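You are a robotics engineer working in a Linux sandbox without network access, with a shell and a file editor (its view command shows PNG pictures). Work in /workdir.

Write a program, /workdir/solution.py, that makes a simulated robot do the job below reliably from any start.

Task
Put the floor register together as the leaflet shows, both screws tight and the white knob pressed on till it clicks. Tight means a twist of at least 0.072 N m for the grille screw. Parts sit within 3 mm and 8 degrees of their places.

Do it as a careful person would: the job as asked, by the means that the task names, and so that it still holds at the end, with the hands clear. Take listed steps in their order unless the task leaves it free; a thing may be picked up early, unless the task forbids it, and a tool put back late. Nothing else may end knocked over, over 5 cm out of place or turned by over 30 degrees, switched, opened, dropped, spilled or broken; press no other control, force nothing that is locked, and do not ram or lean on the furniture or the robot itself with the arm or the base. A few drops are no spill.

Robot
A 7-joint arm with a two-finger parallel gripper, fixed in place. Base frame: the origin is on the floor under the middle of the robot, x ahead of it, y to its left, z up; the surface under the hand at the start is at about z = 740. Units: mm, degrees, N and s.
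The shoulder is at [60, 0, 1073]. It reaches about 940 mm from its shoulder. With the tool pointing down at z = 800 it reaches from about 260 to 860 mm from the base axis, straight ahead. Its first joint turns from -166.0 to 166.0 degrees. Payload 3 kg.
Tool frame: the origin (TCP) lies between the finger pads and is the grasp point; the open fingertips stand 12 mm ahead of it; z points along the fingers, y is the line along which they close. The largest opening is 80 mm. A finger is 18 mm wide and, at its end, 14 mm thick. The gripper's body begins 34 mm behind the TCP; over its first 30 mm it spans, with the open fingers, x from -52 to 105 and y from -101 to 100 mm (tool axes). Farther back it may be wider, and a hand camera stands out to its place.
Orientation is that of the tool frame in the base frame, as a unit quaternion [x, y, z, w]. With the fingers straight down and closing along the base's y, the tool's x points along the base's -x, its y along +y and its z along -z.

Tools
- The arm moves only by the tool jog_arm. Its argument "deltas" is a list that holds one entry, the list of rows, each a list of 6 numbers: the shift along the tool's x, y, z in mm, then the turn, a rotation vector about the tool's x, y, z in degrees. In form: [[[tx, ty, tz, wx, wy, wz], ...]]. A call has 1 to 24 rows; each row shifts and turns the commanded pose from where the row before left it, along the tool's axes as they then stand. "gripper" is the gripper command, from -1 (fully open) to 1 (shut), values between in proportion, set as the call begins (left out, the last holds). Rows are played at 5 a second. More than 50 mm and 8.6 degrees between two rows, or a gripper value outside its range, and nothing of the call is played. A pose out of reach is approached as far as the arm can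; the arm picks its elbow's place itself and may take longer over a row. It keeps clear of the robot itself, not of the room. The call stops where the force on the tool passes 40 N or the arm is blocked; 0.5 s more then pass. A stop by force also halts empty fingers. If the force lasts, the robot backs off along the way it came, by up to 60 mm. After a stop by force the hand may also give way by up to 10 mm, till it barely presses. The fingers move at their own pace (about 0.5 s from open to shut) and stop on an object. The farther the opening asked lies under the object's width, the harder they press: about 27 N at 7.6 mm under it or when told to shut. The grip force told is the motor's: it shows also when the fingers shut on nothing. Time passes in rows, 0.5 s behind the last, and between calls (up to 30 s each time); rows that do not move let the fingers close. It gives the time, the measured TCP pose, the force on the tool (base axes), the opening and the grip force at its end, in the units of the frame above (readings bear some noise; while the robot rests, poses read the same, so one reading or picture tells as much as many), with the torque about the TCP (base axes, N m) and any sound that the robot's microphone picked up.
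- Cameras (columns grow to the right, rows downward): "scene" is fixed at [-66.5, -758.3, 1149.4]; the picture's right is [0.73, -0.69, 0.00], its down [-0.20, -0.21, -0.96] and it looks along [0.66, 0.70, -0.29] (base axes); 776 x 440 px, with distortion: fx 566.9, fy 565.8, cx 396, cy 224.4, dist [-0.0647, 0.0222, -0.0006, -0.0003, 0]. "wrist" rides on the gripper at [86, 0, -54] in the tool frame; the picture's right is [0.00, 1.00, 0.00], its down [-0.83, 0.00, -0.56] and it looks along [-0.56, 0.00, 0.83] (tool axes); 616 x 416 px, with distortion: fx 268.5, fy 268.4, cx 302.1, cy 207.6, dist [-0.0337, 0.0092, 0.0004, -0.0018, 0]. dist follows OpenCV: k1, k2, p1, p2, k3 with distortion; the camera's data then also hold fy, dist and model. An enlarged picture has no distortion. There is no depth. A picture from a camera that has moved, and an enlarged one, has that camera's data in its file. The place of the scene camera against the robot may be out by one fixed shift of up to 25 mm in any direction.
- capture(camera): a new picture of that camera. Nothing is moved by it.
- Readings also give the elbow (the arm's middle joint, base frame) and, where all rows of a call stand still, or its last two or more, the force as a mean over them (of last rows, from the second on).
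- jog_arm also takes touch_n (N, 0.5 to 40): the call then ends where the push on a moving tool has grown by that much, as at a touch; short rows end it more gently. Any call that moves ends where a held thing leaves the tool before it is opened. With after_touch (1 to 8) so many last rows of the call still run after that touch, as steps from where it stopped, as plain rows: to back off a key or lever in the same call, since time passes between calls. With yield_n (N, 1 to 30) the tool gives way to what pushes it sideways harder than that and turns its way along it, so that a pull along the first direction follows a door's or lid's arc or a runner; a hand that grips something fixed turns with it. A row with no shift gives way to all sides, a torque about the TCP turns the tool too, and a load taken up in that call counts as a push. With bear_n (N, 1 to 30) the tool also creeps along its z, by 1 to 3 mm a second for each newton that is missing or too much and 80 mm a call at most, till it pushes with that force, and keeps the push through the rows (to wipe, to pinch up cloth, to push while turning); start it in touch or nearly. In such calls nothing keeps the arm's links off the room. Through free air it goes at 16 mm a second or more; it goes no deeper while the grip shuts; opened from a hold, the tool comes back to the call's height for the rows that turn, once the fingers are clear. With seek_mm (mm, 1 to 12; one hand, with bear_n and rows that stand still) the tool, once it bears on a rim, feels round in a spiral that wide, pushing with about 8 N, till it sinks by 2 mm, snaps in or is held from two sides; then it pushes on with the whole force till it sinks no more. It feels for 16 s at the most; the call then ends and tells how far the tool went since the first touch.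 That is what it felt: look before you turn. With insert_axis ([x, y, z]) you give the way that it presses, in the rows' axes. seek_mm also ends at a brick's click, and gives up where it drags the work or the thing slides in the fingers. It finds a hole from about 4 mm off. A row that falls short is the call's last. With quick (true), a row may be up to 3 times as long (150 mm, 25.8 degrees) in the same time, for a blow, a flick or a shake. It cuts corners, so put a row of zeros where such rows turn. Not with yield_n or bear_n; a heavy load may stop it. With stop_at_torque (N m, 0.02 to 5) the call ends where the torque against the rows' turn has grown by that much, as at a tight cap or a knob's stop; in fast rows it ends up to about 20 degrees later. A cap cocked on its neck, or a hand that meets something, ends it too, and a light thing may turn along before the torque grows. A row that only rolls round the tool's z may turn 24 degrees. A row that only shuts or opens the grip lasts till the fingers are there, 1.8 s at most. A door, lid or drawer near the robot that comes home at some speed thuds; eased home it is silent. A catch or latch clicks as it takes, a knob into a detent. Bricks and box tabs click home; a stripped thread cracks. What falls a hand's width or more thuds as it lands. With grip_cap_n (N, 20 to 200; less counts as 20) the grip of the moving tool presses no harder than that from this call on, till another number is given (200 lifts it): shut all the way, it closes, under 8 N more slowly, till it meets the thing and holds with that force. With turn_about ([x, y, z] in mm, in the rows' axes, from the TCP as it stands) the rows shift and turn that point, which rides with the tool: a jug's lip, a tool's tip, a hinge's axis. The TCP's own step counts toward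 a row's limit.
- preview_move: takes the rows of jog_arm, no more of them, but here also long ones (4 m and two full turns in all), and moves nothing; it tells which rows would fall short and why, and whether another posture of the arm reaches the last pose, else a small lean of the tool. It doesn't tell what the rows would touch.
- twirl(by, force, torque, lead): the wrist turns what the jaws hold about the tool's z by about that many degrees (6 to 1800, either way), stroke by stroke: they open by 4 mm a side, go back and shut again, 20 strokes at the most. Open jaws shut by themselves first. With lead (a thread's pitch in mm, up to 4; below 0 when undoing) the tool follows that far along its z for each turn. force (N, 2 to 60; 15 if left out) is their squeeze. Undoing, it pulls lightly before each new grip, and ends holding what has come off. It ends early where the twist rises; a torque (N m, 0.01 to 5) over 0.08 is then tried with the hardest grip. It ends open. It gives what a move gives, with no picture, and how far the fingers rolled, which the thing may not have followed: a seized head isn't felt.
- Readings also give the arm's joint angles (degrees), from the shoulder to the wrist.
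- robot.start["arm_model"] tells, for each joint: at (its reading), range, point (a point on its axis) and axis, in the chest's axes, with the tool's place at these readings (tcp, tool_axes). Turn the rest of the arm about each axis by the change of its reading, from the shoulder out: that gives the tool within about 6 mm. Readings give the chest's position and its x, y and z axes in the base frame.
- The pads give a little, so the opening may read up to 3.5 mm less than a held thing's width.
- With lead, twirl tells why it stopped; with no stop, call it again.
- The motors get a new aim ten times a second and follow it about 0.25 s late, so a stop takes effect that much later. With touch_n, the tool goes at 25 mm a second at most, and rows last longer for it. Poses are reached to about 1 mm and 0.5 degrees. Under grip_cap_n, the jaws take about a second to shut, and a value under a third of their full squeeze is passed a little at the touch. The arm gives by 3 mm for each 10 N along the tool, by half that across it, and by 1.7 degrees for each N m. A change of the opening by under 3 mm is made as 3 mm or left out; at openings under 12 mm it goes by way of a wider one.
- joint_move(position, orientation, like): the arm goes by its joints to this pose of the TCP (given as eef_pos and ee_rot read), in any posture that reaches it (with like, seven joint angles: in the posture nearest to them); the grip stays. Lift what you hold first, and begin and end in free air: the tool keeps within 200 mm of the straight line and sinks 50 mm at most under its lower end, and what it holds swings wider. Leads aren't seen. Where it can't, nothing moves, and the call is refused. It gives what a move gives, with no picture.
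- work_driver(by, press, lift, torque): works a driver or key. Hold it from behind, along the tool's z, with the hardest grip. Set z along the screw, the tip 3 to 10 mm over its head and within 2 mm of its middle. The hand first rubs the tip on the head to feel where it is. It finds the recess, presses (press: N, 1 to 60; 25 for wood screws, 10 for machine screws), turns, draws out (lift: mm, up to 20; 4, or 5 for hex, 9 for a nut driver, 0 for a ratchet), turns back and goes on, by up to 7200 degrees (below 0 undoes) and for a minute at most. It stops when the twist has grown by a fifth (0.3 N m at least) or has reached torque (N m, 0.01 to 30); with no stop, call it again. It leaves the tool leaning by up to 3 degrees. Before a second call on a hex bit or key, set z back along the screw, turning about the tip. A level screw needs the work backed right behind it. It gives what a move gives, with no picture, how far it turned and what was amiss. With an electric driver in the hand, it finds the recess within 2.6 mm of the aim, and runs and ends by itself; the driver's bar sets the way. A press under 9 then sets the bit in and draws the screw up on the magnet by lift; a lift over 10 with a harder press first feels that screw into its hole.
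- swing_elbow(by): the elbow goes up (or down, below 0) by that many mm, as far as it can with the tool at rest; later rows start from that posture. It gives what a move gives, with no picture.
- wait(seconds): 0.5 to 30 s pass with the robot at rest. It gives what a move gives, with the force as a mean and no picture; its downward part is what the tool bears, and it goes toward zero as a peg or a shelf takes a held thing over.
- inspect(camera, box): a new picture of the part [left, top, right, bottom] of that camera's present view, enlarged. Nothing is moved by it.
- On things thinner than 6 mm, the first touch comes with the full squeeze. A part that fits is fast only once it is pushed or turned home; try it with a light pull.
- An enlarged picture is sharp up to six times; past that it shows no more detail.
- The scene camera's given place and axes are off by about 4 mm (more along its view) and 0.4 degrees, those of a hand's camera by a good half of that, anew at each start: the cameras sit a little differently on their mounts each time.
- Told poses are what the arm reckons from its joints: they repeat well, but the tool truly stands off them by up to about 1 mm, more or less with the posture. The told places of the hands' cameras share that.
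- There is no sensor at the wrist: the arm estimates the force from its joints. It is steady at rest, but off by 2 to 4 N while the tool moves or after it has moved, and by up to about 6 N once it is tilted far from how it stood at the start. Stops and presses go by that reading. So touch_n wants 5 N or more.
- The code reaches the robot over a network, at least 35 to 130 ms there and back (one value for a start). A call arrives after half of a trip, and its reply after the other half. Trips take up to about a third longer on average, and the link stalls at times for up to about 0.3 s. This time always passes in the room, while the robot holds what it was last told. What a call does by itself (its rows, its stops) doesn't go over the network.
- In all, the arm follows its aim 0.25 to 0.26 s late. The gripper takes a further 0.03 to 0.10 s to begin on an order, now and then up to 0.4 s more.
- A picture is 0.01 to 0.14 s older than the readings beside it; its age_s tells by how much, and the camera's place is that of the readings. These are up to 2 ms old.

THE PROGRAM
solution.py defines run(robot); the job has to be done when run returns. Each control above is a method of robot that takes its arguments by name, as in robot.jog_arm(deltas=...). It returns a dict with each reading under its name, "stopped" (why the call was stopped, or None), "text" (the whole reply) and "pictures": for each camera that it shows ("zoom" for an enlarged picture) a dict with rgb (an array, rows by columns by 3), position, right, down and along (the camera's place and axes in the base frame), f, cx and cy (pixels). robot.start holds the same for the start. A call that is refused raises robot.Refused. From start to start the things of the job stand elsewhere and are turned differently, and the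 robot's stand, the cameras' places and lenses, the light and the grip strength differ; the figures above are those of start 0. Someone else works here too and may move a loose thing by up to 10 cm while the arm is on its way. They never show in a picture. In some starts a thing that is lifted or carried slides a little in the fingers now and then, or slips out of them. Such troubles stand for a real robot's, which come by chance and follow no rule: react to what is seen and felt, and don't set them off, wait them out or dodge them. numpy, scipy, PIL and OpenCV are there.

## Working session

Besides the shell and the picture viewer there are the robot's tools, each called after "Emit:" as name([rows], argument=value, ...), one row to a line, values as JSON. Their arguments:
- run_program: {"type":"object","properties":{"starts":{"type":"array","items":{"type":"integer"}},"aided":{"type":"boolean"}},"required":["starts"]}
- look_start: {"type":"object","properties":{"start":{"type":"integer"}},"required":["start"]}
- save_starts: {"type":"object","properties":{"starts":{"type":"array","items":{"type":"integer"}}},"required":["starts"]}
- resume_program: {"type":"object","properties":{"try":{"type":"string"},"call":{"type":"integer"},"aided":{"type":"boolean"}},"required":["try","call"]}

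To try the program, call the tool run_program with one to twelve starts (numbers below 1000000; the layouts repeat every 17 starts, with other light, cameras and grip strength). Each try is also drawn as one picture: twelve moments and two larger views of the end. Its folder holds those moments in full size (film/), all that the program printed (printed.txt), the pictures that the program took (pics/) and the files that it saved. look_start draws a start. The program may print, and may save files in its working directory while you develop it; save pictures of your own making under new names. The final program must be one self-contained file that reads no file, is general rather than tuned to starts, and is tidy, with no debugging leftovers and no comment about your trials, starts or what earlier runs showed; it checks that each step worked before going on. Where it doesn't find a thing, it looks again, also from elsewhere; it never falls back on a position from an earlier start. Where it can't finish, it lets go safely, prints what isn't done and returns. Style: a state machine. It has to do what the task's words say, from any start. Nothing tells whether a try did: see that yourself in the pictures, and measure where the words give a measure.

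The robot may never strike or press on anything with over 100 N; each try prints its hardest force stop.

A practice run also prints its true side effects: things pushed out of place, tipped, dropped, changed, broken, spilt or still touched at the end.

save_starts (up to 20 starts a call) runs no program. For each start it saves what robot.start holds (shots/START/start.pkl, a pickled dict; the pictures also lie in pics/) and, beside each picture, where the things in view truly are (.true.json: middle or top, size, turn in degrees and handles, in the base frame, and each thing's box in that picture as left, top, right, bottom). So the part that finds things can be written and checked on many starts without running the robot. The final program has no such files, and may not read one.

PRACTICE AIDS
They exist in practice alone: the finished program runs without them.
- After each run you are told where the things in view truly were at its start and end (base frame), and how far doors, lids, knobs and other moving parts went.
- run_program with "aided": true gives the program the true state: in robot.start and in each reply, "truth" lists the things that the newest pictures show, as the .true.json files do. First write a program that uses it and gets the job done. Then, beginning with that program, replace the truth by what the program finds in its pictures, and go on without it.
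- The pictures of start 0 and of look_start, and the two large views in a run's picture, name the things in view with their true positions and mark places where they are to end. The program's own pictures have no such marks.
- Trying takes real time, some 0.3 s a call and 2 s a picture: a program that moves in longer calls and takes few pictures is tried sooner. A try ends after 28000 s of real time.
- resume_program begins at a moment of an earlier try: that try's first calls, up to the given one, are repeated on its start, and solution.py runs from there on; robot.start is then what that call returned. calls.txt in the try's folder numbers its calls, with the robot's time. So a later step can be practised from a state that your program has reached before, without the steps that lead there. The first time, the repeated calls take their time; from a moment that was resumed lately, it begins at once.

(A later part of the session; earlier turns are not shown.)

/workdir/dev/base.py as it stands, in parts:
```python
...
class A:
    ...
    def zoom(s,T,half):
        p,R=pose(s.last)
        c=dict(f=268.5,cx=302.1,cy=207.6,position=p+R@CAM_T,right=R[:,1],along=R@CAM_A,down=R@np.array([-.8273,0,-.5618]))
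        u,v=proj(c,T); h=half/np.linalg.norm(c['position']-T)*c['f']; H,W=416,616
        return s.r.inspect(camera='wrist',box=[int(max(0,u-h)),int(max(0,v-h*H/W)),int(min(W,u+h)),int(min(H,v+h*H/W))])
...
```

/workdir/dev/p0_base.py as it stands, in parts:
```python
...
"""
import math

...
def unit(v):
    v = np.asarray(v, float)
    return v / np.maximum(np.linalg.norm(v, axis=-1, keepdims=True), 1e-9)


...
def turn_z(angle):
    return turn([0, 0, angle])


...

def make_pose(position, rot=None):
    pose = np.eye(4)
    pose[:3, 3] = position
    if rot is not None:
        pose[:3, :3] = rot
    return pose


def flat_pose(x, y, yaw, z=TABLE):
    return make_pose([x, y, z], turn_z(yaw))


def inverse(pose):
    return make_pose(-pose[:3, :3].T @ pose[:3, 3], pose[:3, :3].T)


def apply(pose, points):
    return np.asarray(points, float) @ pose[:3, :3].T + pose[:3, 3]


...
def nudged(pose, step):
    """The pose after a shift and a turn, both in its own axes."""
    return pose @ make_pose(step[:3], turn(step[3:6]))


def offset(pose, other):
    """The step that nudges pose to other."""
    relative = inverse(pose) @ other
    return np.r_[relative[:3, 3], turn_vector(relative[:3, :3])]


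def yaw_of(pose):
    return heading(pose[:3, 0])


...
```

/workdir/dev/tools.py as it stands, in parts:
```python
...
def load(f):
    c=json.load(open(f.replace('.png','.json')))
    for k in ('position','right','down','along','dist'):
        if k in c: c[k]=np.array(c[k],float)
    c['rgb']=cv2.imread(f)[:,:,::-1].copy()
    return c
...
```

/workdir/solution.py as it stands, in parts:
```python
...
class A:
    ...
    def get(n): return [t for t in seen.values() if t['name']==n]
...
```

```bash
cd /workdir; cat > tmp/c.py <<'E'
import cv2,numpy as np,glob,sys
ims=[]
for f in sys.argv[1:]:
    im=cv2.imread(f)[::-1,::-1,::-1].astype(np.float32)
    L=np.log(cv2.GaussianBlur(im,(0,0),0.7)+6)
    a=L[...,0]-L[...,1]; b=L[...,1]-L[...,2]
    print(f,np.median(a).round(2),np.median(b).round(2),np.median(im.reshape(-1,3),0))
    A=np.clip(128+(a-np.median(a))*250,0,255); B=np.clip(90+(b-np.median(b))*150,0,255)
    ims.append(np.hstack([im[...,::-1],np.dstack([A]*3),np.dstack([B]*3)]))
cv2.imwrite('tmp/a.png',cv2.resize(np.vstack(ims),None,fx=.85,fy=.85,interpolation=cv2.INTER_AREA))
E
python3 tmp/c.py runs/019_start3/pics/$(ls runs/019_start3/pics | grep png | sed -n 12p) runs/019_start3/pics/$(ls runs/019_start3/pics | grep png | sed -n 13p) runs/019_start3/pics/062_zoom.png runs/019_start11/pics/063_zoom.png runs/019_start14/pics/062_zoom.png
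```

```text
runs/019_start3/pics/037_wrist.png 0.14 0.26 [164. 140.  96.]
runs/019_start3/pics/041_wrist.png 0.14 0.26 [221. 188. 137.]
runs/019_start3/pics/062_zoom.png 0.28 0.43 [163. 120.  73.]
runs/019_start11/pics/063_zoom.png 0.26 0.37 [147. 101.  60.]
runs/019_start14/pics/062_zoom.png 0.33 0.54 [127.  94.  53.][ WARN:0@0.282] global loadsave.cpp:1063 imwrite_ Unsupported depth image for selected encoder is fallbacked to CV_8U.
```

View /workdir/tmp/a.png

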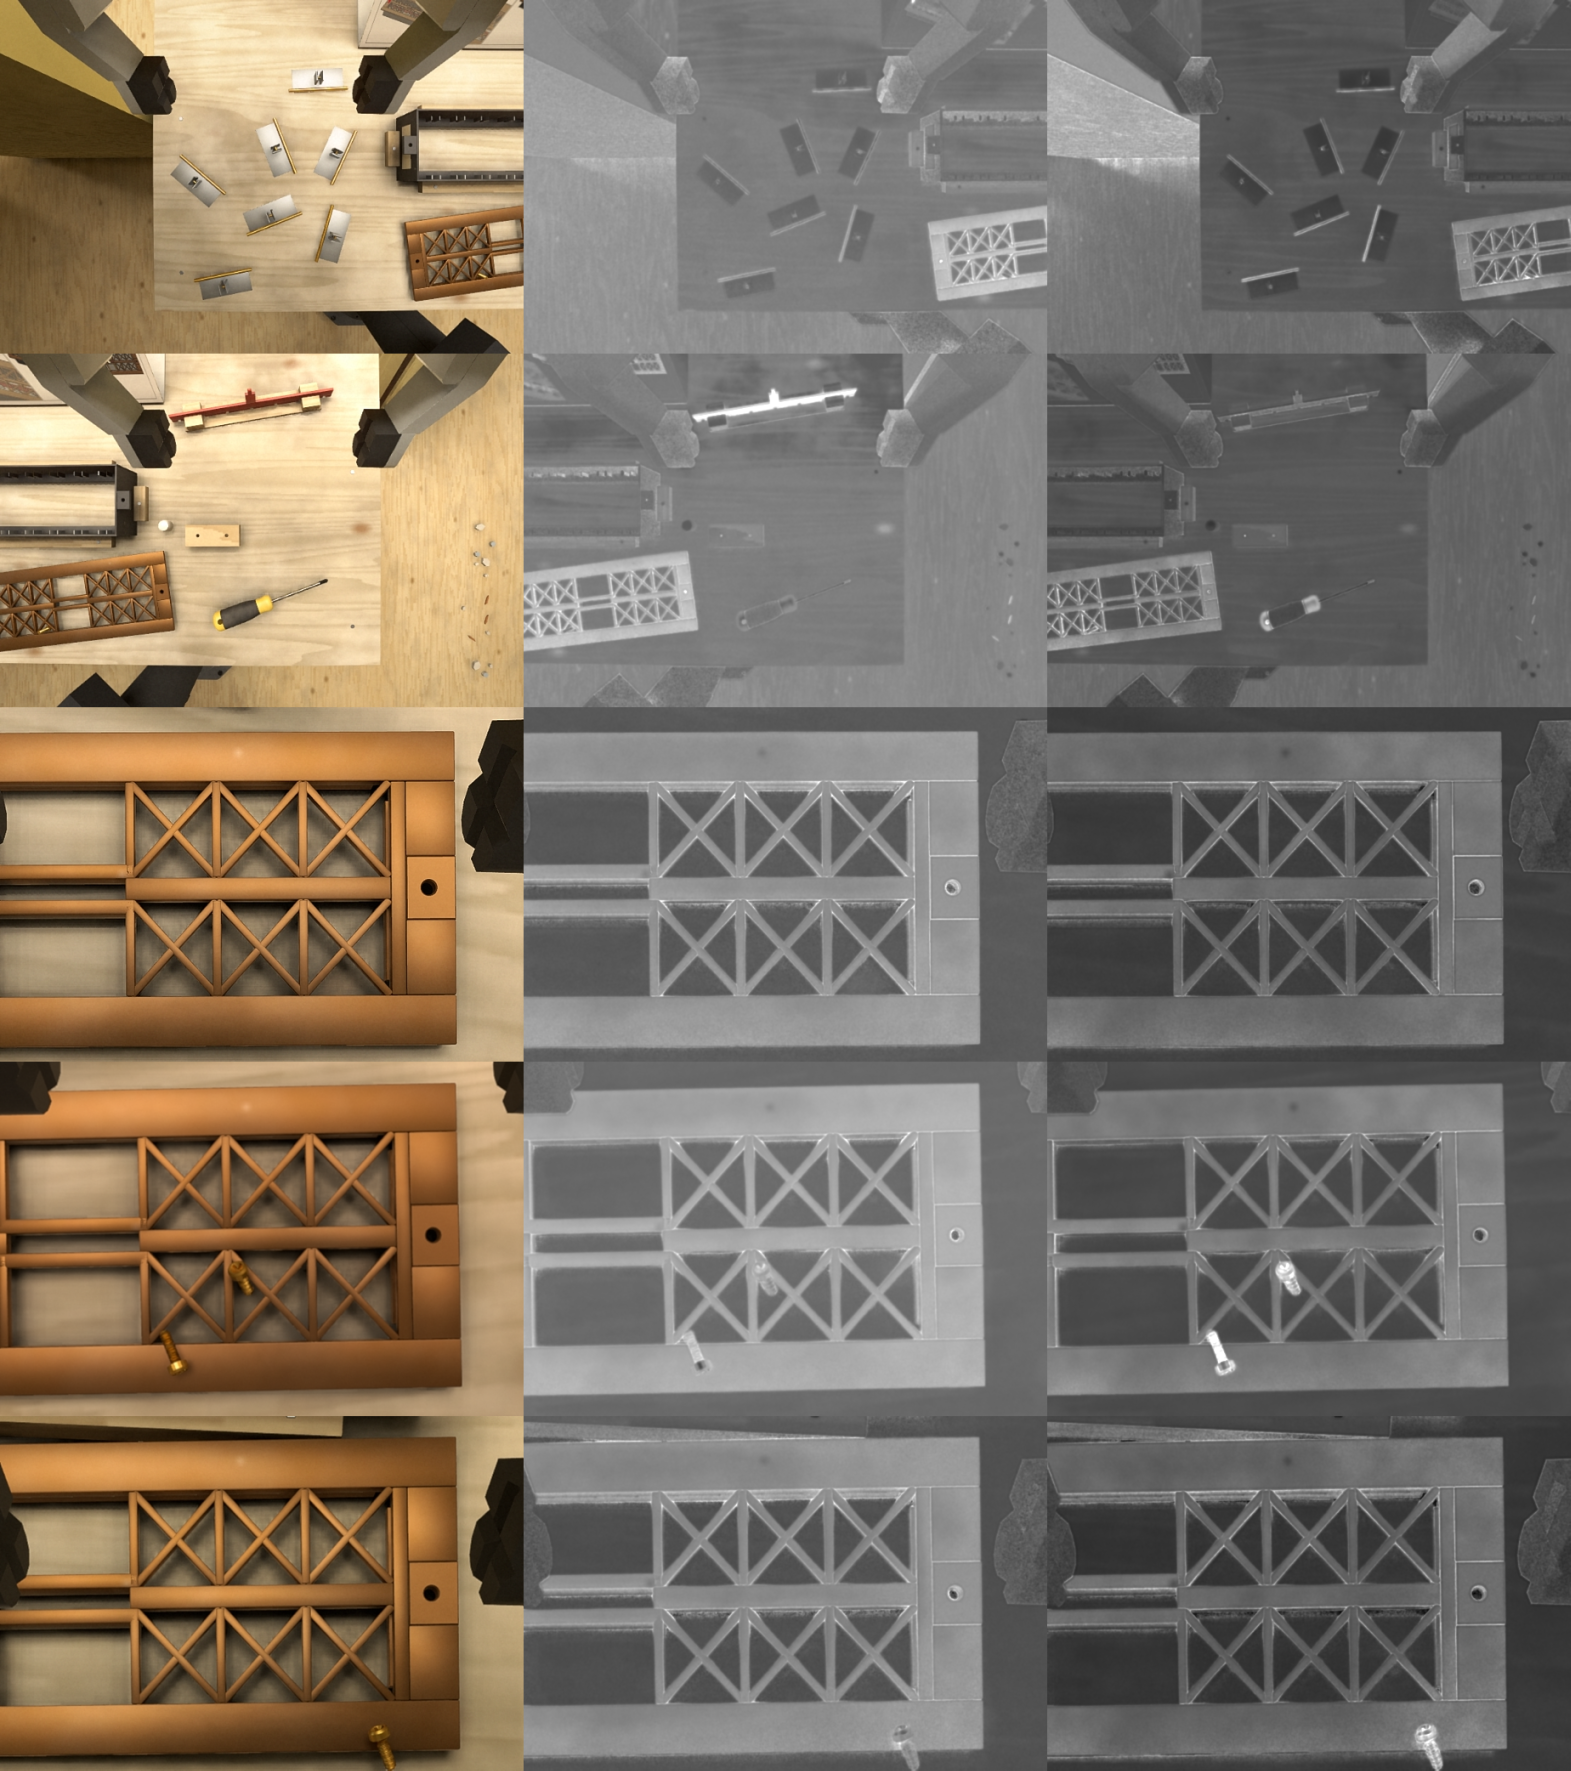

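```bash
cd /workdir; python3 - <<'E'
import cv2,numpy as np,glob
fs=['runs/019_start9/pics/093_zoom.png','runs/019_start9/pics/048_zoom.png']+sorted(glob.glob('runs/010_start0/pics/*zoom.png'))[-2:]+sorted(glob.glob('runs/009_start0/pics/*zoom.png'))[-2:]
ims=[]
for f in fs:
    im=cv2.imread(f)[::-1,::-1]/255.; im=(im**0.55*255).astype(np.uint8); ims.append(cv2.resize(im,(800,540))); print(f)
cv2.imwrite('tmp/a.png',np.vstack([np.hstack(ims[i:i+2]) for i in range(0,len(ims),2)]))
E
```

```text
runs/019_start9/pics/093_zoom.png
runs/019_start9/pics/048_zoom.png
runs/010_start0/pics/287_zoom.png
runs/010_start0/pics/291_zoom.png
runs/009_start0/pics/262_zoom.png
runs/009_start0/pics/263_zoom.png
```

View /workdir/tmp/a.png

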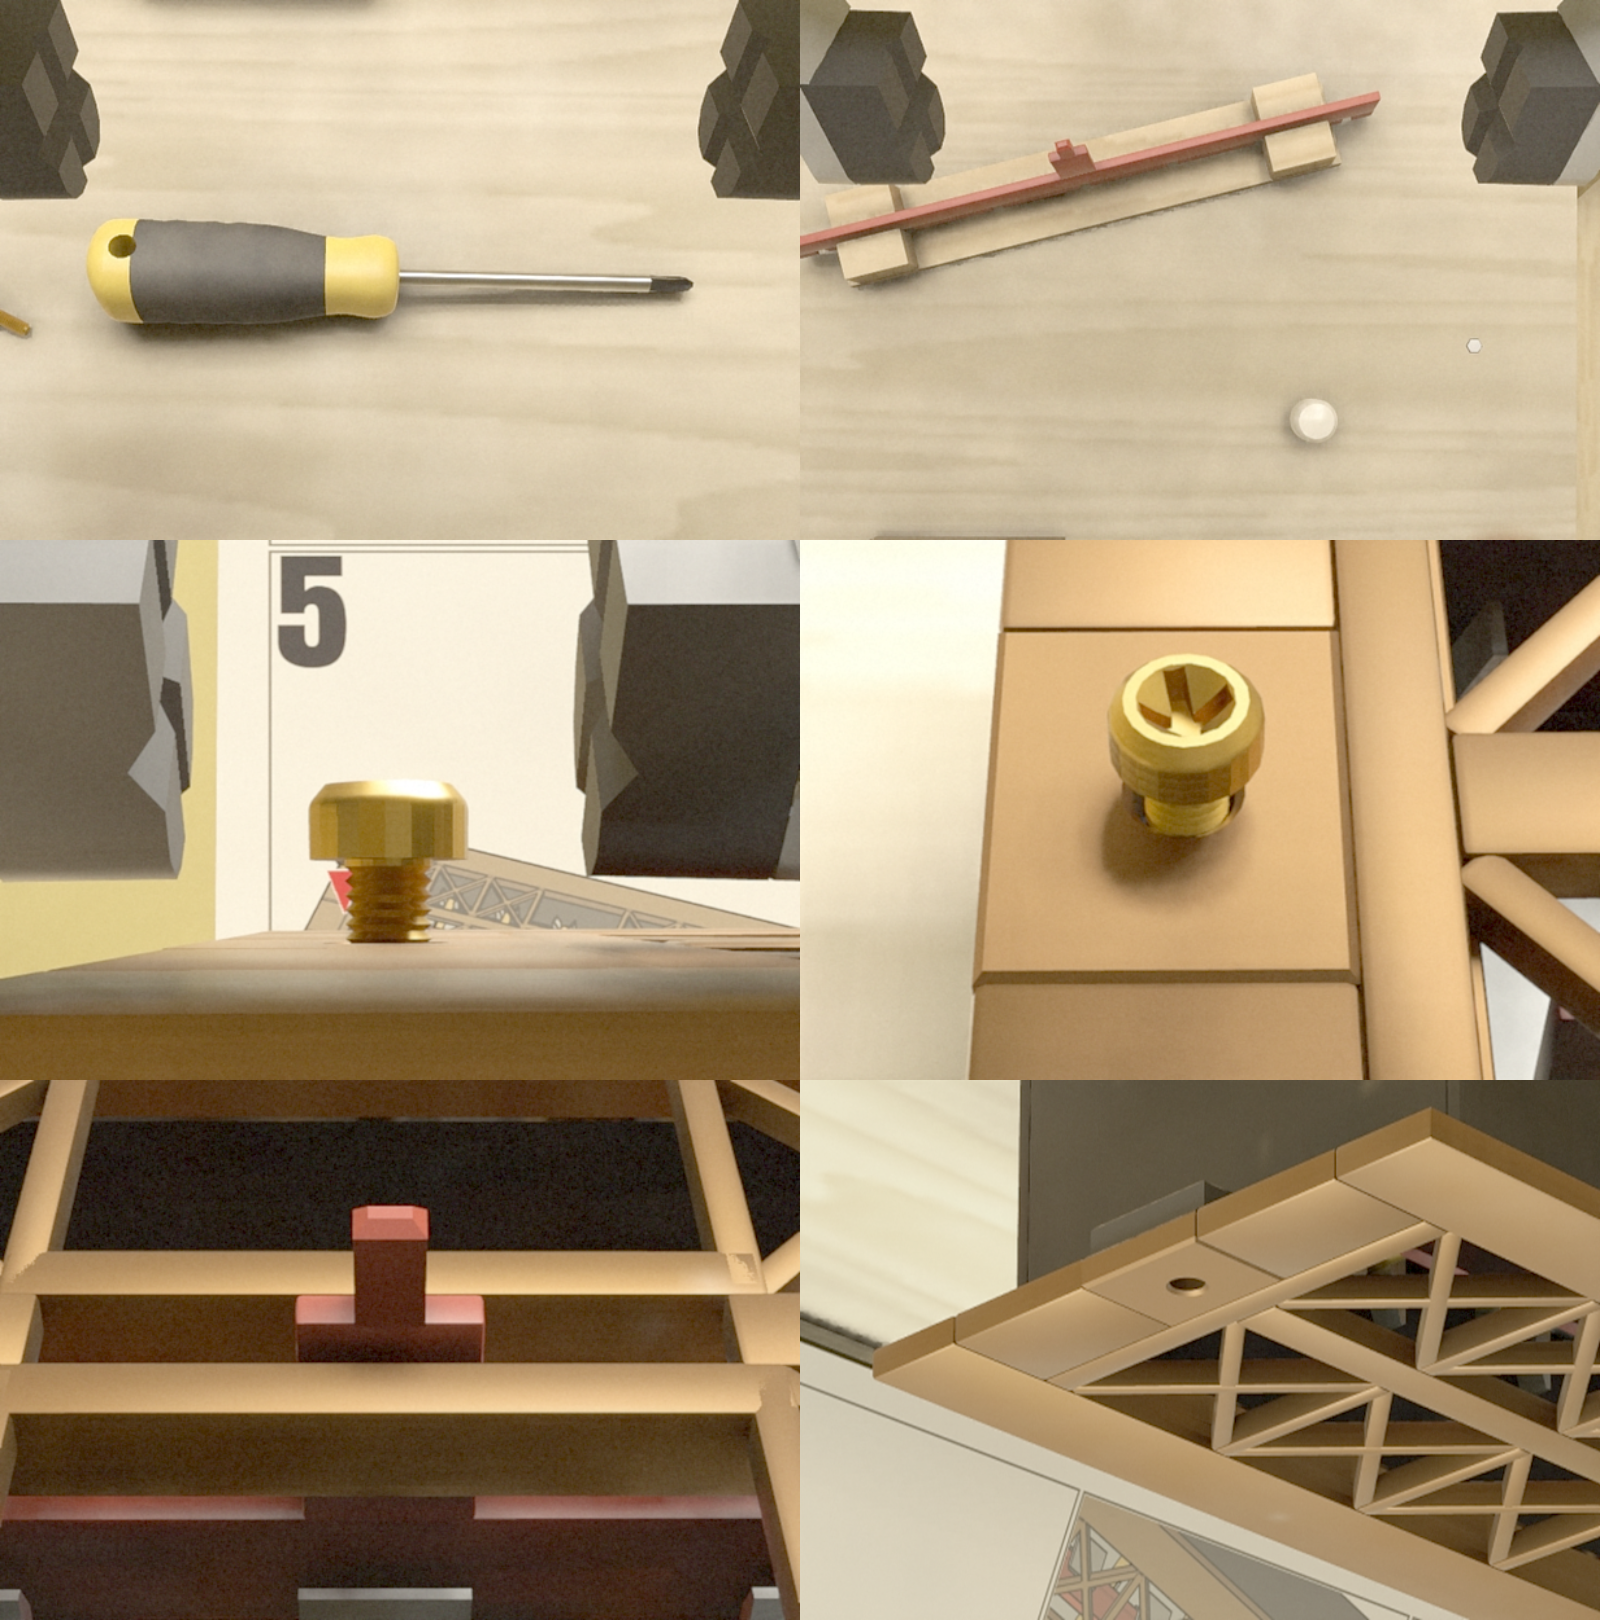

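```bash
cd /workdir; cat > dev/p1_vision.py <<'E'


# ---------------------------------------------------------------- seeing

def box(x, y, z):
    """Corners of a box; each argument is a range, or a half width about zero."""
    spans = [s if isinstance(s, tuple) else (-s, s) for s in (x, y, z)]
    return np.array([[a, b, c] for a in spans[0] for b in spans[1] for c in spans[2]], float)


def drum(axis, profile, middle=(0, 0, 0), sides=24):
    """Corners of a round convex solid along an axis (0 to 2), from (place, radius) pairs."""
    angles = np.linspace(0, 2 * np.pi, sides, endpoint=False)
    rings = [np.stack([np.full(sides, float(at)), r * np.cos(angles), r * np.sin(angles)], 1)
             for at, r in profile]
    return np.roll(np.concatenate(rings), axis, 1) + middle


def sample(image, pixels):
    pixels = np.asarray(pixels, np.float32)
    grid = pixels.reshape(len(pixels), -1, 2)
    return cv2.remap(image, grid, None, cv2.INTER_LINEAR,
                     borderMode=cv2.BORDER_REPLICATE).reshape(pixels.shape[:-1])


def depth_in(polygon, pixels):
    """How far pixels lie inside a convex polygon; below zero outside."""
    sides = unit(np.roll(polygon, -1, 0) - polygon)
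    away = pixels[:, None] - polygon
    return (sides[:, 0] * away[..., 1] - sides[:, 1] * away[..., 0]).min(1)


class Lens:
    """A camera at a pose whose axes are right, down and along."""

    def __init__(self, shot, pose):
        self.pose = pose
        self.focal = np.array([shot["f"], shot.get("fy", shot["f"])], float)
        self.centre = np.array([shot["cx"], shot["cy"]], float)
        self.bend = np.array(shot.get("dist", np.zeros(5)), float)
        self.size = np.array(shot["rgb"].shape[1::-1])

    @property
    def eye(self):
        return self.pose[:3, 3]

    def bent(self, flat):
        k1, k2, p1, p2, k3 = self.bend
        x, y = flat[..., 0], flat[..., 1]
        r2 = np.minimum(x * x + y * y, 4.0)
        swell = 1 + r2 * (k1 + r2 * (k2 + r2 * k3))
        return np.stack([x * swell + 2 * p1 * x * y + p2 * (r2 + 2 * x * x),
                         y * swell + 2 * p2 * x * y + p1 * (r2 + 2 * y * y)], -1)

    def flatten(self, points):
        local = apply(inverse(self.pose), points)
        return local[..., :2] / np.maximum(local[..., 2:], 1.0)

    def project(self, points):
        return self.bent(self.flatten(points)) * self.focal + self.centre

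    def ray(self, pixel):
        seen = flat = (np.asarray(pixel, float) - self.centre) / self.focal
        for _ in range(5):
            flat = flat + seen - self.bent(flat)
        return unit(self.pose[:3, :3] @ np.r_[flat, 1.0])

    def on_level(self, pixel, z):
        ray = self.ray(pixel)
        return self.eye + ray * (z - self.eye[2]) / ray[2]

    def shows(self, pixels, margin=3):
        return np.all((pixels > margin) & (pixels < self.size - 1 - margin), -1)

    def pixels_per_mm(self, point):
        return self.focal[0] / max(apply(inverse(self.pose), point)[2], 20.0)


class Picture(Lens):
    """A picture, with maps ("tones") in each of which one material is near 1 and wood near 0."""

    TONES = {"copper": (4.0, 0.0), "red": (1.8, -1.3), "brass": (-2.2, 2.0), "pale": (-1.5, -4.5)}

    def __init__(self, shot, pose, tint=(0.0, 0.0), hiders=()):
        super().__init__(shot, pose)
        self.logs = np.log(cv2.GaussianBlur(shot["rgb"].astype(np.float32), (0, 0), 0.7) + 6)
        self.tint = tint
        self.hiders = list(hiders)
        self.tones = {}

    def hues(self):
        return self.logs[..., 0] - self.logs[..., 1], self.logs[..., 1] - self.logs[..., 2]

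    def tone(self, name):
        if name not in self.tones:
            if name == "dark":
                light = self.logs.mean(2)
                level = np.clip(np.percentile(light, 80) - light, -0.5, 1.6)
            else:
                level = sum(weight * (hue - base) for weight, hue, base
                            in zip(self.TONES[name], self.hues(), self.tint))
                level = np.clip(level, -0.2 if name != "pale" else -0.5, 1.2)
            self.tones[name] = level.astype(np.float32)
        return self.tones[name]

    def hull(self, points):
        flat = self.flatten(points)
        order = cv2.convexHull(flat.astype(np.float32), returnPoints=False)[:, 0]
        return flat[order], order

    def hidden(self, points, solids, margin):
        """Which points fall within so many pixels of the solids' images."""
        flat = self.flatten(points)
        hidden = np.zeros(len(flat), bool)
        for solid in solids:
            hidden |= depth_in(self.hull(solid)[0], flat) > -margin / self.focal[0]
        return hidden

    def free_mask(self):
        mask = np.ones(self.size[::-1], np.float32)
        for solid in self.hiders:
            corners = self.project(solid[self.hull(solid)[1]])
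            cv2.fillConvexPoly(mask, np.clip(corners, -9000, 9000).astype(np.int32), 0.0)
        return mask


class Shape:
    """A part as convex solids, each with its tone (None where a solid only hides others)."""

    def __init__(self, *solids, sharp=None):
        self.solids = solids
        self.sharp = sharp
        self.corners = np.concatenate([corners for _, corners in solids])
        self.middle = (self.corners.min(0) + self.corners.max(0)) / 2

    def placed(self, pose):
        return [apply(pose, corners) for _, corners in self.solids]

    def outline(self, picture, pose, hiders):
        """Per tone: points of the visible outline (part's axes), their pixels and normals."""
        placed = self.placed(pose)
        for index, (tone, corners) in enumerate(self.solids):
            if tone is None:
                continue
            ring = corners[picture.hull(placed[index])[1]]
            ring = np.r_[ring, ring[:1]]
            lengths = np.linalg.norm(np.diff(picture.flatten(apply(pose, ring)), axis=0), axis=1)
            run = np.r_[0, np.cumsum(np.minimum(lengths * picture.focal[0], 1500))]
            marks = np.arange(1.0, run[-1] - 0.3, max(3.0, run[-1] / 400))
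            if len(marks) < 4:
                continue
            points, ahead = (np.stack([np.interp(at, run, ring[:, k]) for k in range(3)], 1)
                             for at in (marks, marks + 0.2))
            world = apply(pose, points)
            pixels = picture.project(world)
            along = unit(picture.project(apply(pose, ahead)) - pixels)
            keep = picture.shows(pixels) & ~picture.hidden(world, picture.hiders + hiders, 3)
            keep &= ~picture.hidden(world, placed[:index] + placed[index + 1:], 1)
            if self.sharp:
                keep &= self.sharp(points)
            if keep.any():
                yield tone, points[keep], pixels[keep], along[keep, ::-1] * [1, -1]


def find_edges(tone, pixels, normals, reach, blur):
    """Along each normal: where the tone falls most, and by how much."""
    pitch = max(0.5, blur / 2)
    span = int(math.ceil(reach / pitch))
    steps = np.arange(-span - 4, span + 5) * pitch
    levels = sample(tone, pixels[:, None] + steps[:, None] * normals[:, None])
    falls = (levels[:, 1:-5] + levels[:, 2:-4] - levels[:, 4:-2] - levels[:, 5:-1]) / 2
    steps = steps[3:-3]
    best = 1 + np.argmax((falls * (1 - 0.4 * (steps / steps[-1]) ** 2))[:, 1:-1], 1)
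    before, peak, after = (falls[np.arange(len(falls)), best + k] for k in (-1, 0, 1))
    nudge = np.clip((after - before) / np.maximum(2 * (2 * peak - before - after), 1e-6), -1, 1)
    return steps[best] + nudge * pitch, peak


class Fit(NamedTuple):
    pose: np.ndarray
    score: float
    count: int


def fit_shape(shape, pictures, guess, spread, reach, hiders=(), slack=0.4):
    """Moves a shape until its outline lies on the pictures' edges.

    spread tells how far each of the six coordinates may be off the guess (0: not at all), reach
    how far the edges are sought. The score is the share of the outline that meets an edge.
    """
    spread = np.array(spread, float)
    free = np.flatnonzero(spread)
    step = np.zeros(6)
    met = np.zeros(0)
    for share in (1, 1, 0.6, 0.4, 0.25, 0.15, 0, 0):
        pose = nudged(guess, step)
        probes = [nudged(guess, step + 0.01 * np.eye(6)[k]) for k in free]
        rows = []
        for picture in pictures:
            scale = picture.pixels_per_mm(apply(pose, shape.middle))
            close = max(1.0, slack * scale)
            near = max(2 * close, share * reach * scale)
            for tone, points, pixels, normals in shape.outline(picture, pose, list(hiders)):
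                gaps, falls = find_edges(picture.tone(tone), pixels, normals, near,
                                         max(near / 6, min(close, 2.0)))
                slopes = [((picture.project(apply(probe, points)) - pixels) * normals).sum(1) * 100
                          for probe in probes]
                rows.append(np.column_stack([gaps / close, falls, np.full(len(gaps), near / close)]
                                            + [slope / close for slope in slopes]))
        if not rows:
            return Fit(guess, 0.0, 0)
        rows = np.concatenate(rows)
        gaps, falls, near, slopes = rows[:, 0], rows[:, 1], rows[:, 2], rows[:, 3:]
        trust = np.clip(falls / 0.3 - 0.2, 0, 1) * 200 / max(len(gaps), 50)
        change = np.zeros(len(free))
        for width in (0.6, 0.4, 0.25, 0.25):
            weights = trust / (1 + ((gaps - slopes @ change) / (near * width)) ** 2) ** 2
            stiff = spread[free] ** -2
            change = np.linalg.solve((slopes.T * weights) @ slopes + np.diag(stiff),
                                     slopes.T @ (weights * gaps) - stiff * step[free])
        step[free] += change
        met = (np.abs(gaps - slopes @ change) < 1) & (falls > 0.12)
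    return Fit(nudged(guess, step), float(met.mean()), len(met))


class Plan:
    """Pictures laid flat on a level rectangle: area is a pose, half its half sizes."""

    def __init__(self, pictures, area, half, pitch):
        self.pictures, self.area, self.pitch = pictures, area, pitch
        axes = [np.arange(-h, h + pitch / 2, pitch) for h in half]
        self.grid = apply(area, np.stack(np.meshgrid(*axes, [0.0]), -1)[:, :, 0])
        self.pixels = [picture.project(self.grid) for picture in pictures]
        self.weights = np.array([
            (sample(picture.free_mask(), pixels) > 0.99) * picture.shows(pixels, 1)
            * unit(picture.eye - self.grid)[..., 2] ** 4 * picture.pixels_per_mm(area[:3, 3])
            for picture, pixels in zip(pictures, self.pixels)])
        self.seen = self.weights.max(0) > 0

    def lay(self, images):
        layers = np.array([sample(image, pixels) for image, pixels in zip(images, self.pixels)])
        return np.take_along_axis(layers, self.weights.argmax(0)[None], 0)[0] * self.seen

    def stencil(self, solids, yaw, band):
        """A kernel that gives the mean inside the solids less the mean in a band round them."""
        flats = [(corners @ turn_z(yaw).T)[:, :2] / self.pitch for corners in solids]
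        half = (np.abs(np.concatenate(flats)).max(0) + band / self.pitch).astype(int) + 2
        inside = np.zeros(2 * half[::-1] + 1, np.uint8)
        for flat in flats:
            cv2.fillConvexPoly(inside, cv2.convexHull(((flat + half) * 8).astype(np.int32)), 1,
                               shift=3)
        gap = cv2.distanceTransform(1 - inside, cv2.DIST_L2, 3) * self.pitch
        around = (gap > self.pitch) & (gap <= self.pitch + band)
        return (inside / inside.sum() - around / around.sum()).astype(np.float32)

    def search(self, shape, yaws, band, apart, most, least):
        """The best matches of a shape lying flat, as (pose of the level, score)."""
        names = sorted({tone for tone, _ in shape.solids if tone})
        tones = {name: np.clip(self.lay([p.tone(name) for p in self.pictures]), -0.3, 1)
                 for name in names}
        best = np.full(self.seen.shape, -1.0, np.float32)
        best_yaw = np.zeros(self.seen.shape)
        for yaw in yaws:
            score = np.min([
                cv2.filter2D(tones[name], -1, borderType=cv2.BORDER_CONSTANT, kernel=self.stencil(
                    [corners for tone, corners in shape.solids if tone == name], yaw, band))
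                for name in names], 0)
            best_yaw[score > best] = yaw
            best = np.maximum(best, score)
        matches = []
        while len(matches) < most and best.max() > least:
            row, column = np.unravel_index(best.argmax(), best.shape)
            pose = flat_pose(*self.grid[row, column, :2], yaw_of(self.area) + best_yaw[row, column])
            matches.append((pose, float(best[row, column])))
            cv2.circle(best, (int(column), int(row)), int(apart / self.pitch), -1.0, -1)
        return matches
E
sed -i 's/^import math$/import math\nfrom typing import NamedTuple/' dev/p0_base.py
cat > dev/t.py <<'E'
"""offline harness"""
import pickle,glob,json,os,sys,time
import numpy as np
np.set_printoptions(precision=2,suppress=True,linewidth=170)
for _f in sorted(glob.glob('/workdir/dev/p[0-9]_*.py')): exec(compile(open(_f).read(),_f,'exec'))
def told_cam(c): return make_pose(c['position'],Rotation.from_matrix(np.stack([c['right'],c['down'],c['along']],1)).as_matrix())
def data(s):
    d=pickle.load(open(f'/workdir/runs/019_start{s}/data.pkl','rb'))
    for l in d['log']:
        l['shot']=dict(l['cam'],rgb=cv2.imdecode(l['jpg'],1)); l['hand']=make_pose(l['eef'],Rotation.from_quat(l['rot']).as_matrix())
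    return d
def loadshot(f):
    c=json.load(open(f.replace('.png','.json'))); c['rgb']=cv2.imread(f)[:,:,::-1].copy(); return c
def draw(pic,rgb,shape,pose,im=None,col=(0,255,0),sc=1,hiders=()):
    if im is None: im=cv2.resize(rgb[:,:,::-1],None,fx=sc,fy=sc,interpolation=cv2.INTER_CUBIC)
    for tone,pts,px,n in shape.outline(pic,pose,list(hiders)):
        for p in (px+.5)*sc-.5: im[int(round(p[1])),int(round(p[0]))]=col
    return im
def sheet(ims,cols,f='/workdir/tmp/a.png',sc=1,flip=True):
    h=max(i.shape[0] for i in ims);w=max(i.shape[1] for i in ims)
    M=np.zeros(((len(ims)+cols-1)//cols*h,cols*w,3),np.uint8)
    for k,i in enumerate(ims): M[k//cols*h:k//cols*h+i.shape[0],k%cols*w:k%cols*w+i.shape[1]]=i[::-1,::-1] if flip else i
    cv2.imwrite(f,M if sc==1 else cv2.resize(M,None,fx=sc,fy=sc,interpolation=cv2.INTER_AREA))
def fp(p): return np.r_[p[:3,3],yaw_of(p)]
E
cat > tmp/cal.py <<'E'
exec(open('/workdir/dev/t.py').read())
from scipy.optimize import least_squares
RIM=Shape(('dark',box(153,55,(0,56))),('dark',box(173,14,(53,56))),sharp=lambda p:p[:,2]>52.5)
def fingers(hand,w):
    return [apply(hand,box(10,(s*(w/2-.5),s*(w/2+16)),(-10,13))) for s in (1,-1)]+[apply(hand,box(12,(s*(w/2-.5),s*(w/2+28)),(-40,-8))) for s in (1,-1)]
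for s in (1,9,11,14):
    d=data(s); F=[t for t in d['truth'] if t['name']=='register frame'][0]; F0=flat_pose(*F['centre'][:2],F['yaw'])
    L=[l for l in d['log'] if l['tag'] in('frame','cal','over')]
    obs=[];ims=[]
    M0=inverse(L[0]['hand'])@told_cam(L[0]['cam'])
    for l in L:
        p=Picture(l['shot'],told_cam(l['cam']),hiders=fingers(l['hand'],l['width']))
        f=fit_shape(RIM,[p],F0,(5,5,5,1,1,2),6)
        P=[];U=[];N=[]
        for tone,pts,px,n in RIM.outline(p,f.pose,[]):
            g,fa=find_edges(p.tone(tone),px,n,2,1); k=(abs(g)<1)&(fa>.2)
            P.append(pts[k]);U.append((px+g[:,None]*n)[k]);N.append(n[k])
        obs.append((l,p,np.concatenate(P),np.concatenate(U),np.concatenate(N)))
        if s==9: print(l['tag'],offset(F0,f.pose),round(f.score,2),f.count); ims.append(draw(p,l['shot']['rgb'],RIM,f.pose))
    if s==9: sheet(ims,3,sc=.85)
    for mode in ('cam','hand'):
        def res(x,split=False):
            out=[]
            for l,p,P,U,N in obs:
                base=told_cam(l['cam']) if mode=='cam' else make_pose((l['hand']@M0)[:3,3],told_cam(l['cam'])[:3,:3])
                p.pose=nudged(base,x[:6]); Fp=nudged(F0,[x[6],x[7],x[8],0,0,x[9]])
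                sc=p.pixels_per_mm(Fp[:3,3]+[0,0,56])
                out.append((((p.project(apply(Fp,P))-U)*N).sum(1)+x[10])/sc)
            return out if split else np.concatenate(out)
        r=least_squares(res,np.zeros(11),loss='soft_l1',f_scale=.5)
        print(s,mode,r.x,np.array([np.sqrt(np.mean(o**2)) for o in res(r.x,True)]), nudged(M0,r.x[:6])[:3,3])
E
python3 tmp/cal.py
```

```text
1 cam [ 0.5   0.94 -2.27  0.03 -0.01 -0.   -1.04 -0.26  0.24  0.15 -0.92] [0.89 0.65 0.65 0.6  0.57 0.67 0.19 1.22 0.18] [ 85.37   0.25 -57.56]
1 hand [ 1.02 -0.02 -2.27  0.02 -0.08  0.05 -0.6  -1.02  0.33  0.1  -0.92] [1.01 0.68 0.6  0.61 0.57 0.59 0.21 1.24 0.16] [ 86.17   0.76 -57.02]
over [ 1.16 -2.5  -8.71 -0.33  0.24  0.04] 0.89 104
over [ 0.51 -2.55 -8.33 -0.4   0.07 -0.06] 0.89 104
frame [-0.52 -2.37 -7.82 -0.23  0.1  -0.04] 0.75 441
cal [ 0.29 -3.16 -6.25 -0.36  0.08  0.  ] 0.72 264
cal [-0.92 -1.05 -3.88 -0.94 -0.31 -0.32] 0.93 161
cal [-0.3  -2.11 -6.34 -0.41 -0.21 -0.14] 0.67 264
cal [-1.24 -1.72 -3.99 -0.19  1.07 -0.53] 0.77 225
cal [-1.5  -1.65 -2.33 -0.71 -0.41 -0.54] 0.71 269
cal [ 2.26 -3.47 -4.25 -0.85 -0.04  0.05] 0.95 227
9 cam [ 0.89  0.02 -3.77  0.03 -0.04 -0.14 -0.13 -2.21 -0.09  0.07 -0.71] [0.69 0.64 0.35 0.39 0.78 0.44 0.69 0.94 0.21] [ 88.1    1.3  -57.14]
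9 hand [ 0.38  0.54 -4.07  0.03 -0.03 -0.19  0.42 -1.56  0.08  0.12 -0.76] [0.66 0.63 0.34 0.36 0.74 0.45 0.68 0.91 0.2 ] [ 87.84   0.8  -57.69]
11 cam [ 0.55  0.78 -1.76  0.02  0.34 -0.   -1.07 -1.96 -0.3   0.05 -0.96] [0.83 0.82 0.74 0.6  0.43 0.61 0.16 1.18 0.21] [ 86.66   1.02 -56.5 ]
11 hand [ 0.07  1.19 -1.38  0.01  0.31  0.07 -0.5  -1.34 -0.28 -0.03 -0.98] [0.79 0.99 0.6  0.57 0.41 0.49 0.21 1.08 0.17] [ 86.11   0.55 -56.42]
14 cam [-0.02  0.11 -5.07  0.04  0.21  0.1   0.44 -0.5  -0.08  0.1  -0.75] [0.66 0.74 0.57 0.47 0.44 0.56 0.23 1.32 0.56] [ 87.92  -0.46 -59.11]
14 hand [ 0.42 -0.95 -4.78  0.01  0.21  0.08 -0.02 -1.31 -0.54  0.13 -0.73] [0.66 0.77 0.5  0.56 0.44 0.6  0.25 1.26 0.55] [ 88.63  -0.02 -58.27]
```

View /workdir/tmp/a.png

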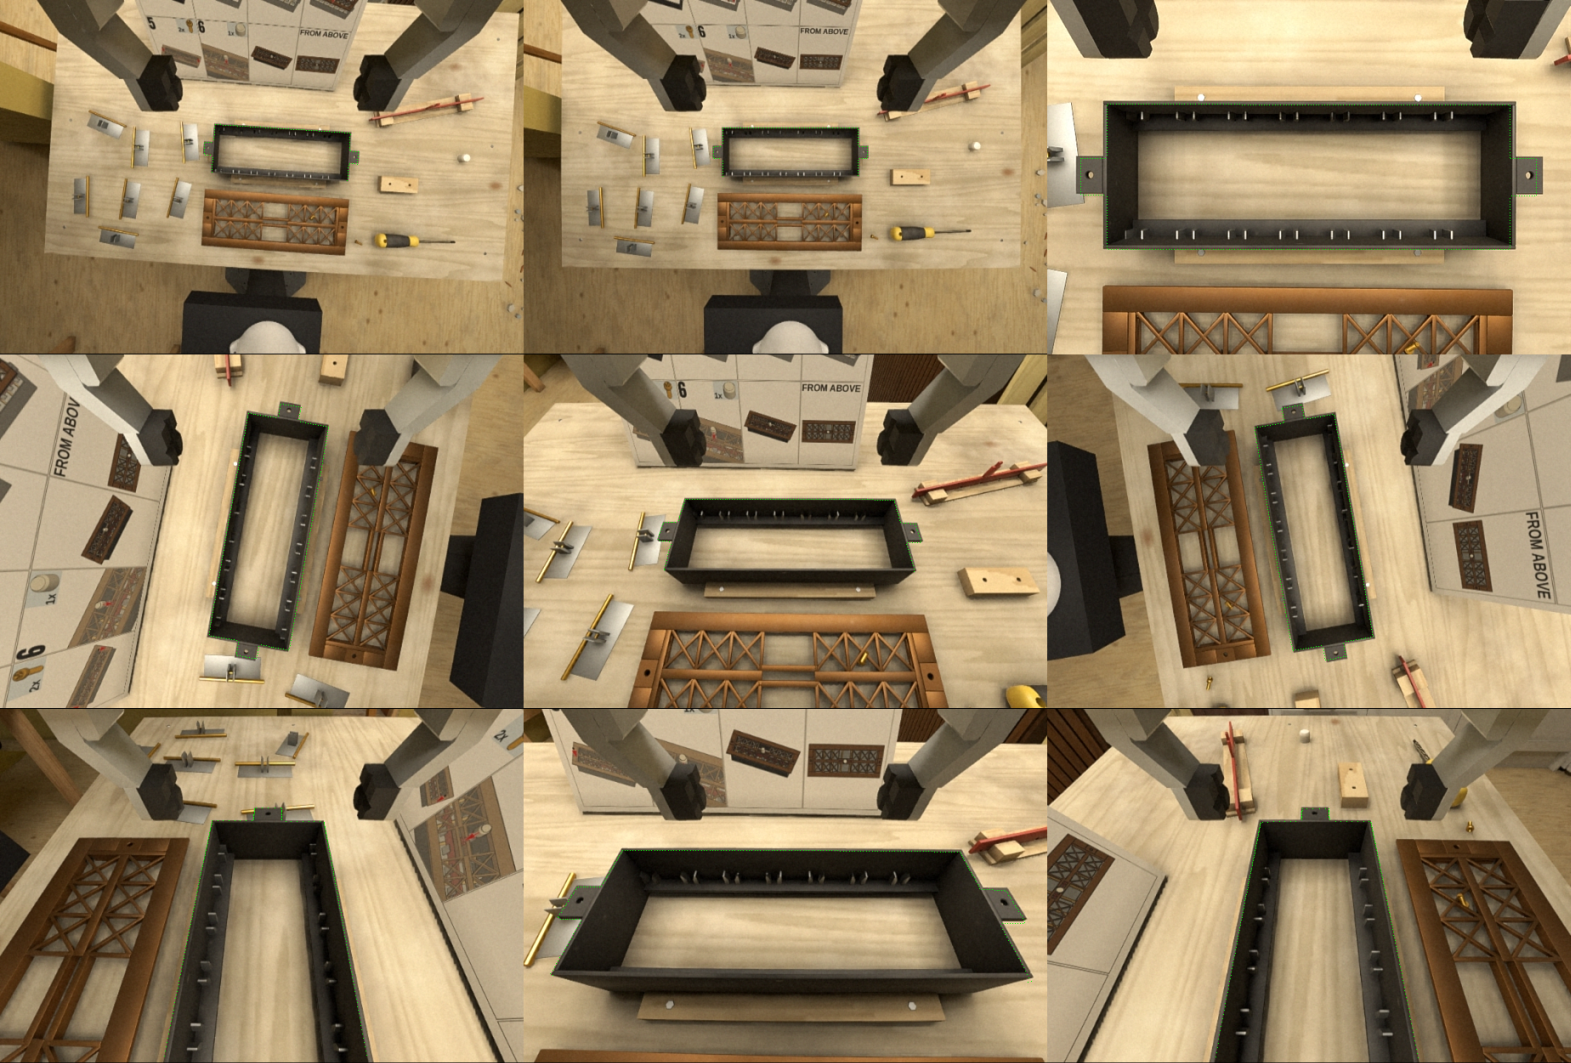

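```bash
cd /workdir; python3 - <<'E'
s=open('dev/p1_vision.py').read()
s=s.replace('''                light = self.logs.mean(2)
                level = np.clip(np.percentile(light, 80) - light, -0.5, 1.6)
''','''                light = np.exp(self.logs).mean(2)
                level = np.maximum(1.2 * (1 - light / np.percentile(light, 80)), -0.4)
''')
open('dev/p1_vision.py','w').write(s)
E
python3 tmp/cal.py
```

```text
1 cam [ 1.09 -1.78  2.52 -0.4  -0.15 -0.   -0.5   0.89 -1.83  0.13 -0.36] [0.36 0.65 0.24 0.28 0.29 0.25 0.14 0.26 0.13] [ 84.92   0.83 -52.06]
1 hand [ 1.53 -2.7   2.58 -0.41 -0.19  0.01 -0.11  0.12 -1.73  0.11 -0.37] [0.39 0.71 0.16 0.25 0.3  0.27 0.17 0.25 0.13] [ 85.66   1.27 -51.5 ]
over [ 0.81 -2.33 -4.03 -0.32  0.23  0.07] 0.99 103
over [ 0.39 -2.04 -5.04 -0.23  0.06 -0.05] 1.0 104
frame [ 0.35 -0.74 -0.45  0.01  0.05 -0.04] 0.9 442
cal [ 0.31 -1.58 -0.93  0.02 -0.03 -0.04] 0.75 269
cal [ 0.31 -1.38 -1.14 -0.42 -0.12 -0.08] 1.0 164
cal [-0.08 -0.68 -1.03 -0.13  0.02 -0.05] 0.74 269
cal [-0.56 -0.46 -0.41 -0.2  -0.17 -0.02] 0.94 224
cal [ 0.4  -0.64 -0.52 -0.01  0.06  0.01] 0.96 268
cal [ 0.19 -1.42 -0.39  0.21  0.09 -0.04] 1.0 225
9 cam [ 0.89 -2.34  1.09 -0.36 -0.06 -0.09 -0.03 -1.04 -1.74  0.04 -0.24] [0.65 0.64 0.22 0.3  0.23 0.25 0.13 0.29 0.1 ] [ 87.32   1.29 -51.79]
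9 hand [ 0.33 -1.87  0.66 -0.38 -0.04 -0.1   0.51 -0.39 -1.59  0.06 -0.23] [0.59 0.68 0.24 0.26 0.31 0.24 0.12 0.29 0.11] [ 87.18   0.73 -52.41]
11 cam [ 1.24 -2.08  2.85 -0.42  0.17 -0.02 -0.37 -0.78 -2.41  0.04 -0.36] [0.5  0.49 0.17 0.45 0.32 0.34 0.13 0.22 0.19] [ 86.44   1.7  -51.08]
11 hand [ 0.69 -1.67  3.33 -0.43  0.16  0.03  0.16 -0.2  -2.43 -0.01 -0.38] [0.55 0.47 0.26 0.39 0.33 0.31 0.17 0.23 0.2 ] [ 85.83   1.15 -50.91]
14 cam [-0.27 -2.02 -0.32 -0.33  0.25  0.2   0.57  0.6  -1.6  -0.12 -0.23] [0.57 0.62 0.34 0.28 0.27 0.3  0.11 0.2  0.1 ] [ 87.    -0.72 -53.98]
14 hand [ 0.03 -2.94 -0.12 -0.35  0.29  0.18 -0.02 -0.15 -1.93 -0.09 -0.21] [0.56 0.54 0.3  0.3  0.31 0.38 0.12 0.22 0.13] [ 87.64  -0.42 -53.31]
```

```bash
cd /workdir; cat > tmp/cal2.py <<'E'
exec(open('/workdir/dev/t.py').read())
from scipy.optimize import least_squares
RIM=Shape(('dark',box(153,55,(0,56))),('dark',box(173,14,(53,56))),sharp=lambda p:p[:,2]>52.5)
def fingers(hand,w):
    return [apply(hand,box(10,(s*(w/2-.5),s*(w/2+16)),(-10,13))) for s in (1,-1)]+[apply(hand,box(12,(s*(w/2-.5),s*(w/2+28)),(-40,-8))) for s in (1,-1)]
ALL=[]
for s in (1,9,11,14):
    d=data(s); F=[t for t in d['truth'] if t['name']=='register frame'][0]; F0=flat_pose(*F['centre'][:2],F['yaw'])
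    L=[l for l in d['log'] if l['tag'] in('frame','cal','over')]
    obs=[]
    M0=inverse(L[0]['hand'])@told_cam(L[0]['cam'])
    for l in L:
        p=Picture(l['shot'],told_cam(l['cam']),hiders=fingers(l['hand'],l['width']))
        f=fit_shape(RIM,[p],F0,(5,5,5,1,1,2),6)
        P=[];U=[];N=[]
        for tone,pts,px,n in RIM.outline(p,f.pose,[]):
            g,fa=find_edges(p.tone(tone),px,n,2,1); k=(abs(g)<1)&(fa>.2)&(pts[:,2]>55.9)
            P.append(pts[k]);U.append((px+g[:,None]*n)[k]);N.append(n[k])
        obs.append((l,p,np.concatenate(P),np.concatenate(U),np.concatenate(N),p.focal.copy(),p.centre.copy()))
    ALL.append((F0,M0,obs))
names='bias dLx dLy dz f cx cy zcx zcy'.split()
for mode,use in (('cam','bias dLx dLy'),('cam','bias dLx dLy dz'),('cam','bias dLx dLy dz cx cy zcx zcy'),('cam','bias dLx dLy dz f cx cy zcx zcy'),('hand','bias dLx dLy dz cx cy zcx zcy')):
    def res(X,split=False):
        g=dict.fromkeys(names,0); g.update(zip(use.split(),X[36:])); out=[]
        for i,(F0,M0,obs) in enumerate(ALL):
            x=X[9*i:9*i+9]
            for l,p,P,U,N,f0,c0 in obs:
                base=told_cam(l['cam']) if mode=='cam' else make_pose((l['hand']@M0)[:3,3],told_cam(l['cam'])[:3,:3])
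                p.pose=nudged(base,x[:6]); Fp=nudged(F0,[x[6],x[7],g['dz'],0,0,x[8]]); p.focal=f0*(1+g['f']/100)
                p.centre=c0+([g['cx'],g['cy']] if 'dist' in l['cam'] else [g['zcx'],g['zcy']])
                Q=P+np.c_[np.sign(P[:,0])*g['dLx']*(abs(abs(P[:,0])-153)<.01),np.sign(P[:,1])*g['dLy']*(abs(P[:,1])>54.9),0*P[:,0]]
                out.append((((p.project(apply(Fp,Q))-U)*N).sum(1)+g['bias'])/p.pixels_per_mm(Fp[:3,3]+[0,0,56]))
        return np.concatenate(out)
    r=least_squares(res,np.zeros(36+len(use.split())),loss='soft_l1',f_scale=.5,diff_step=None,x_scale=1.0,max_nfev=25)
    print(mode,dict(zip(use.split(),r.x[36:].round(2).tolist())),np.sqrt(np.mean(r.fun**2)).round(3)); print(r.x[:36].reshape(4,9))
E
python3 tmp/cal2.py
```

```text
cam {'bias': -0.56, 'dLx': -0.06, 'dLy': 0.02} 0.339
[[ 1.05 -0.58  1.11 -0.25 -0.14 -0.02 -0.51  0.97  0.15]
 [ 0.88 -1.01  0.02 -0.17 -0.06 -0.1  -0.05 -0.93  0.05]
 [ 1.23 -0.85  0.8  -0.25  0.17 -0.04 -0.38 -0.69  0.06]
 [-0.35 -0.81 -1.27 -0.17  0.26  0.22  0.55  0.73 -0.14]]
cam {'bias': -0.3, 'dLx': -0.12, 'dLy': -0.08, 'dz': -1.68} 0.293
[[ 1.08 -1.86  2.38 -0.42 -0.15 -0.   -0.5   0.9   0.13]
 [ 0.88 -2.34  1.32 -0.35 -0.06 -0.09 -0.04 -1.01  0.04]
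 [ 1.25 -1.87  2.13 -0.39  0.16 -0.02 -0.36 -0.76  0.04]
 [-0.23 -2.08  0.03 -0.33  0.24  0.19  0.58  0.66 -0.1 ]]
cam {'bias': -0.32, 'dLx': -0.17, 'dLy': -0.08, 'dz': -0.84, 'cx': -0.75, 'cy': -1.51, 'zcx': -0.76, 'zcy': -2.04} 0.264
[[ 0.83 -1.27  1.79 -0.07 -0.25  0.04 -0.37  0.93  0.1 ]
 [ 0.67 -1.7   0.69  0.   -0.17 -0.03  0.12 -0.97 -0.01]
 [ 1.03 -1.33  1.53 -0.05  0.07 -0.02 -0.22 -0.73  0.05]
 [-0.39 -1.52 -0.56  0.    0.13  0.23  0.72  0.69 -0.13]]
cam {'bias': -0.25, 'dLx': -0.16, 'dLy': -0.12, 'dz': -0.69, 'f': -0.21, 'cx': -0.64, 'cy': -1.68, 'zcx': -0.54, 'zcy': -2.18} 0.261
[[ 0.78 -1.    2.12 -0.   -0.21  0.04 -0.39  0.95  0.1 ]
 [ 0.69 -1.44  1.    0.07 -0.15 -0.04  0.11 -0.96  0.  ]
 [ 0.98 -1.01  1.87  0.02  0.11 -0.01 -0.25 -0.71  0.04]
 [-0.33 -1.24 -0.24  0.07  0.14  0.21  0.72  0.7  -0.12]]
hand {'bias': -0.34, 'dLx': -0.14, 'dLy': -0.06, 'dz': -0.49, 'cx': -0.35, 'cy': -1.55, 'zcx': -0.21, 'zcy': -1.81} 0.275
[[ 1.36 -1.92  1.6  -0.04 -0.22  0.04 -0.04  0.15  0.09]
 [ 0.16 -0.99  0.11  0.02 -0.08 -0.06  0.58 -0.32  0.03]
 [ 0.56 -0.56  1.66 -0.01  0.13  0.02  0.22 -0.16 -0.  ]
 [ 0.09 -1.92 -0.97  0.05  0.22  0.16  0.11 -0.06 -0.06]]
```

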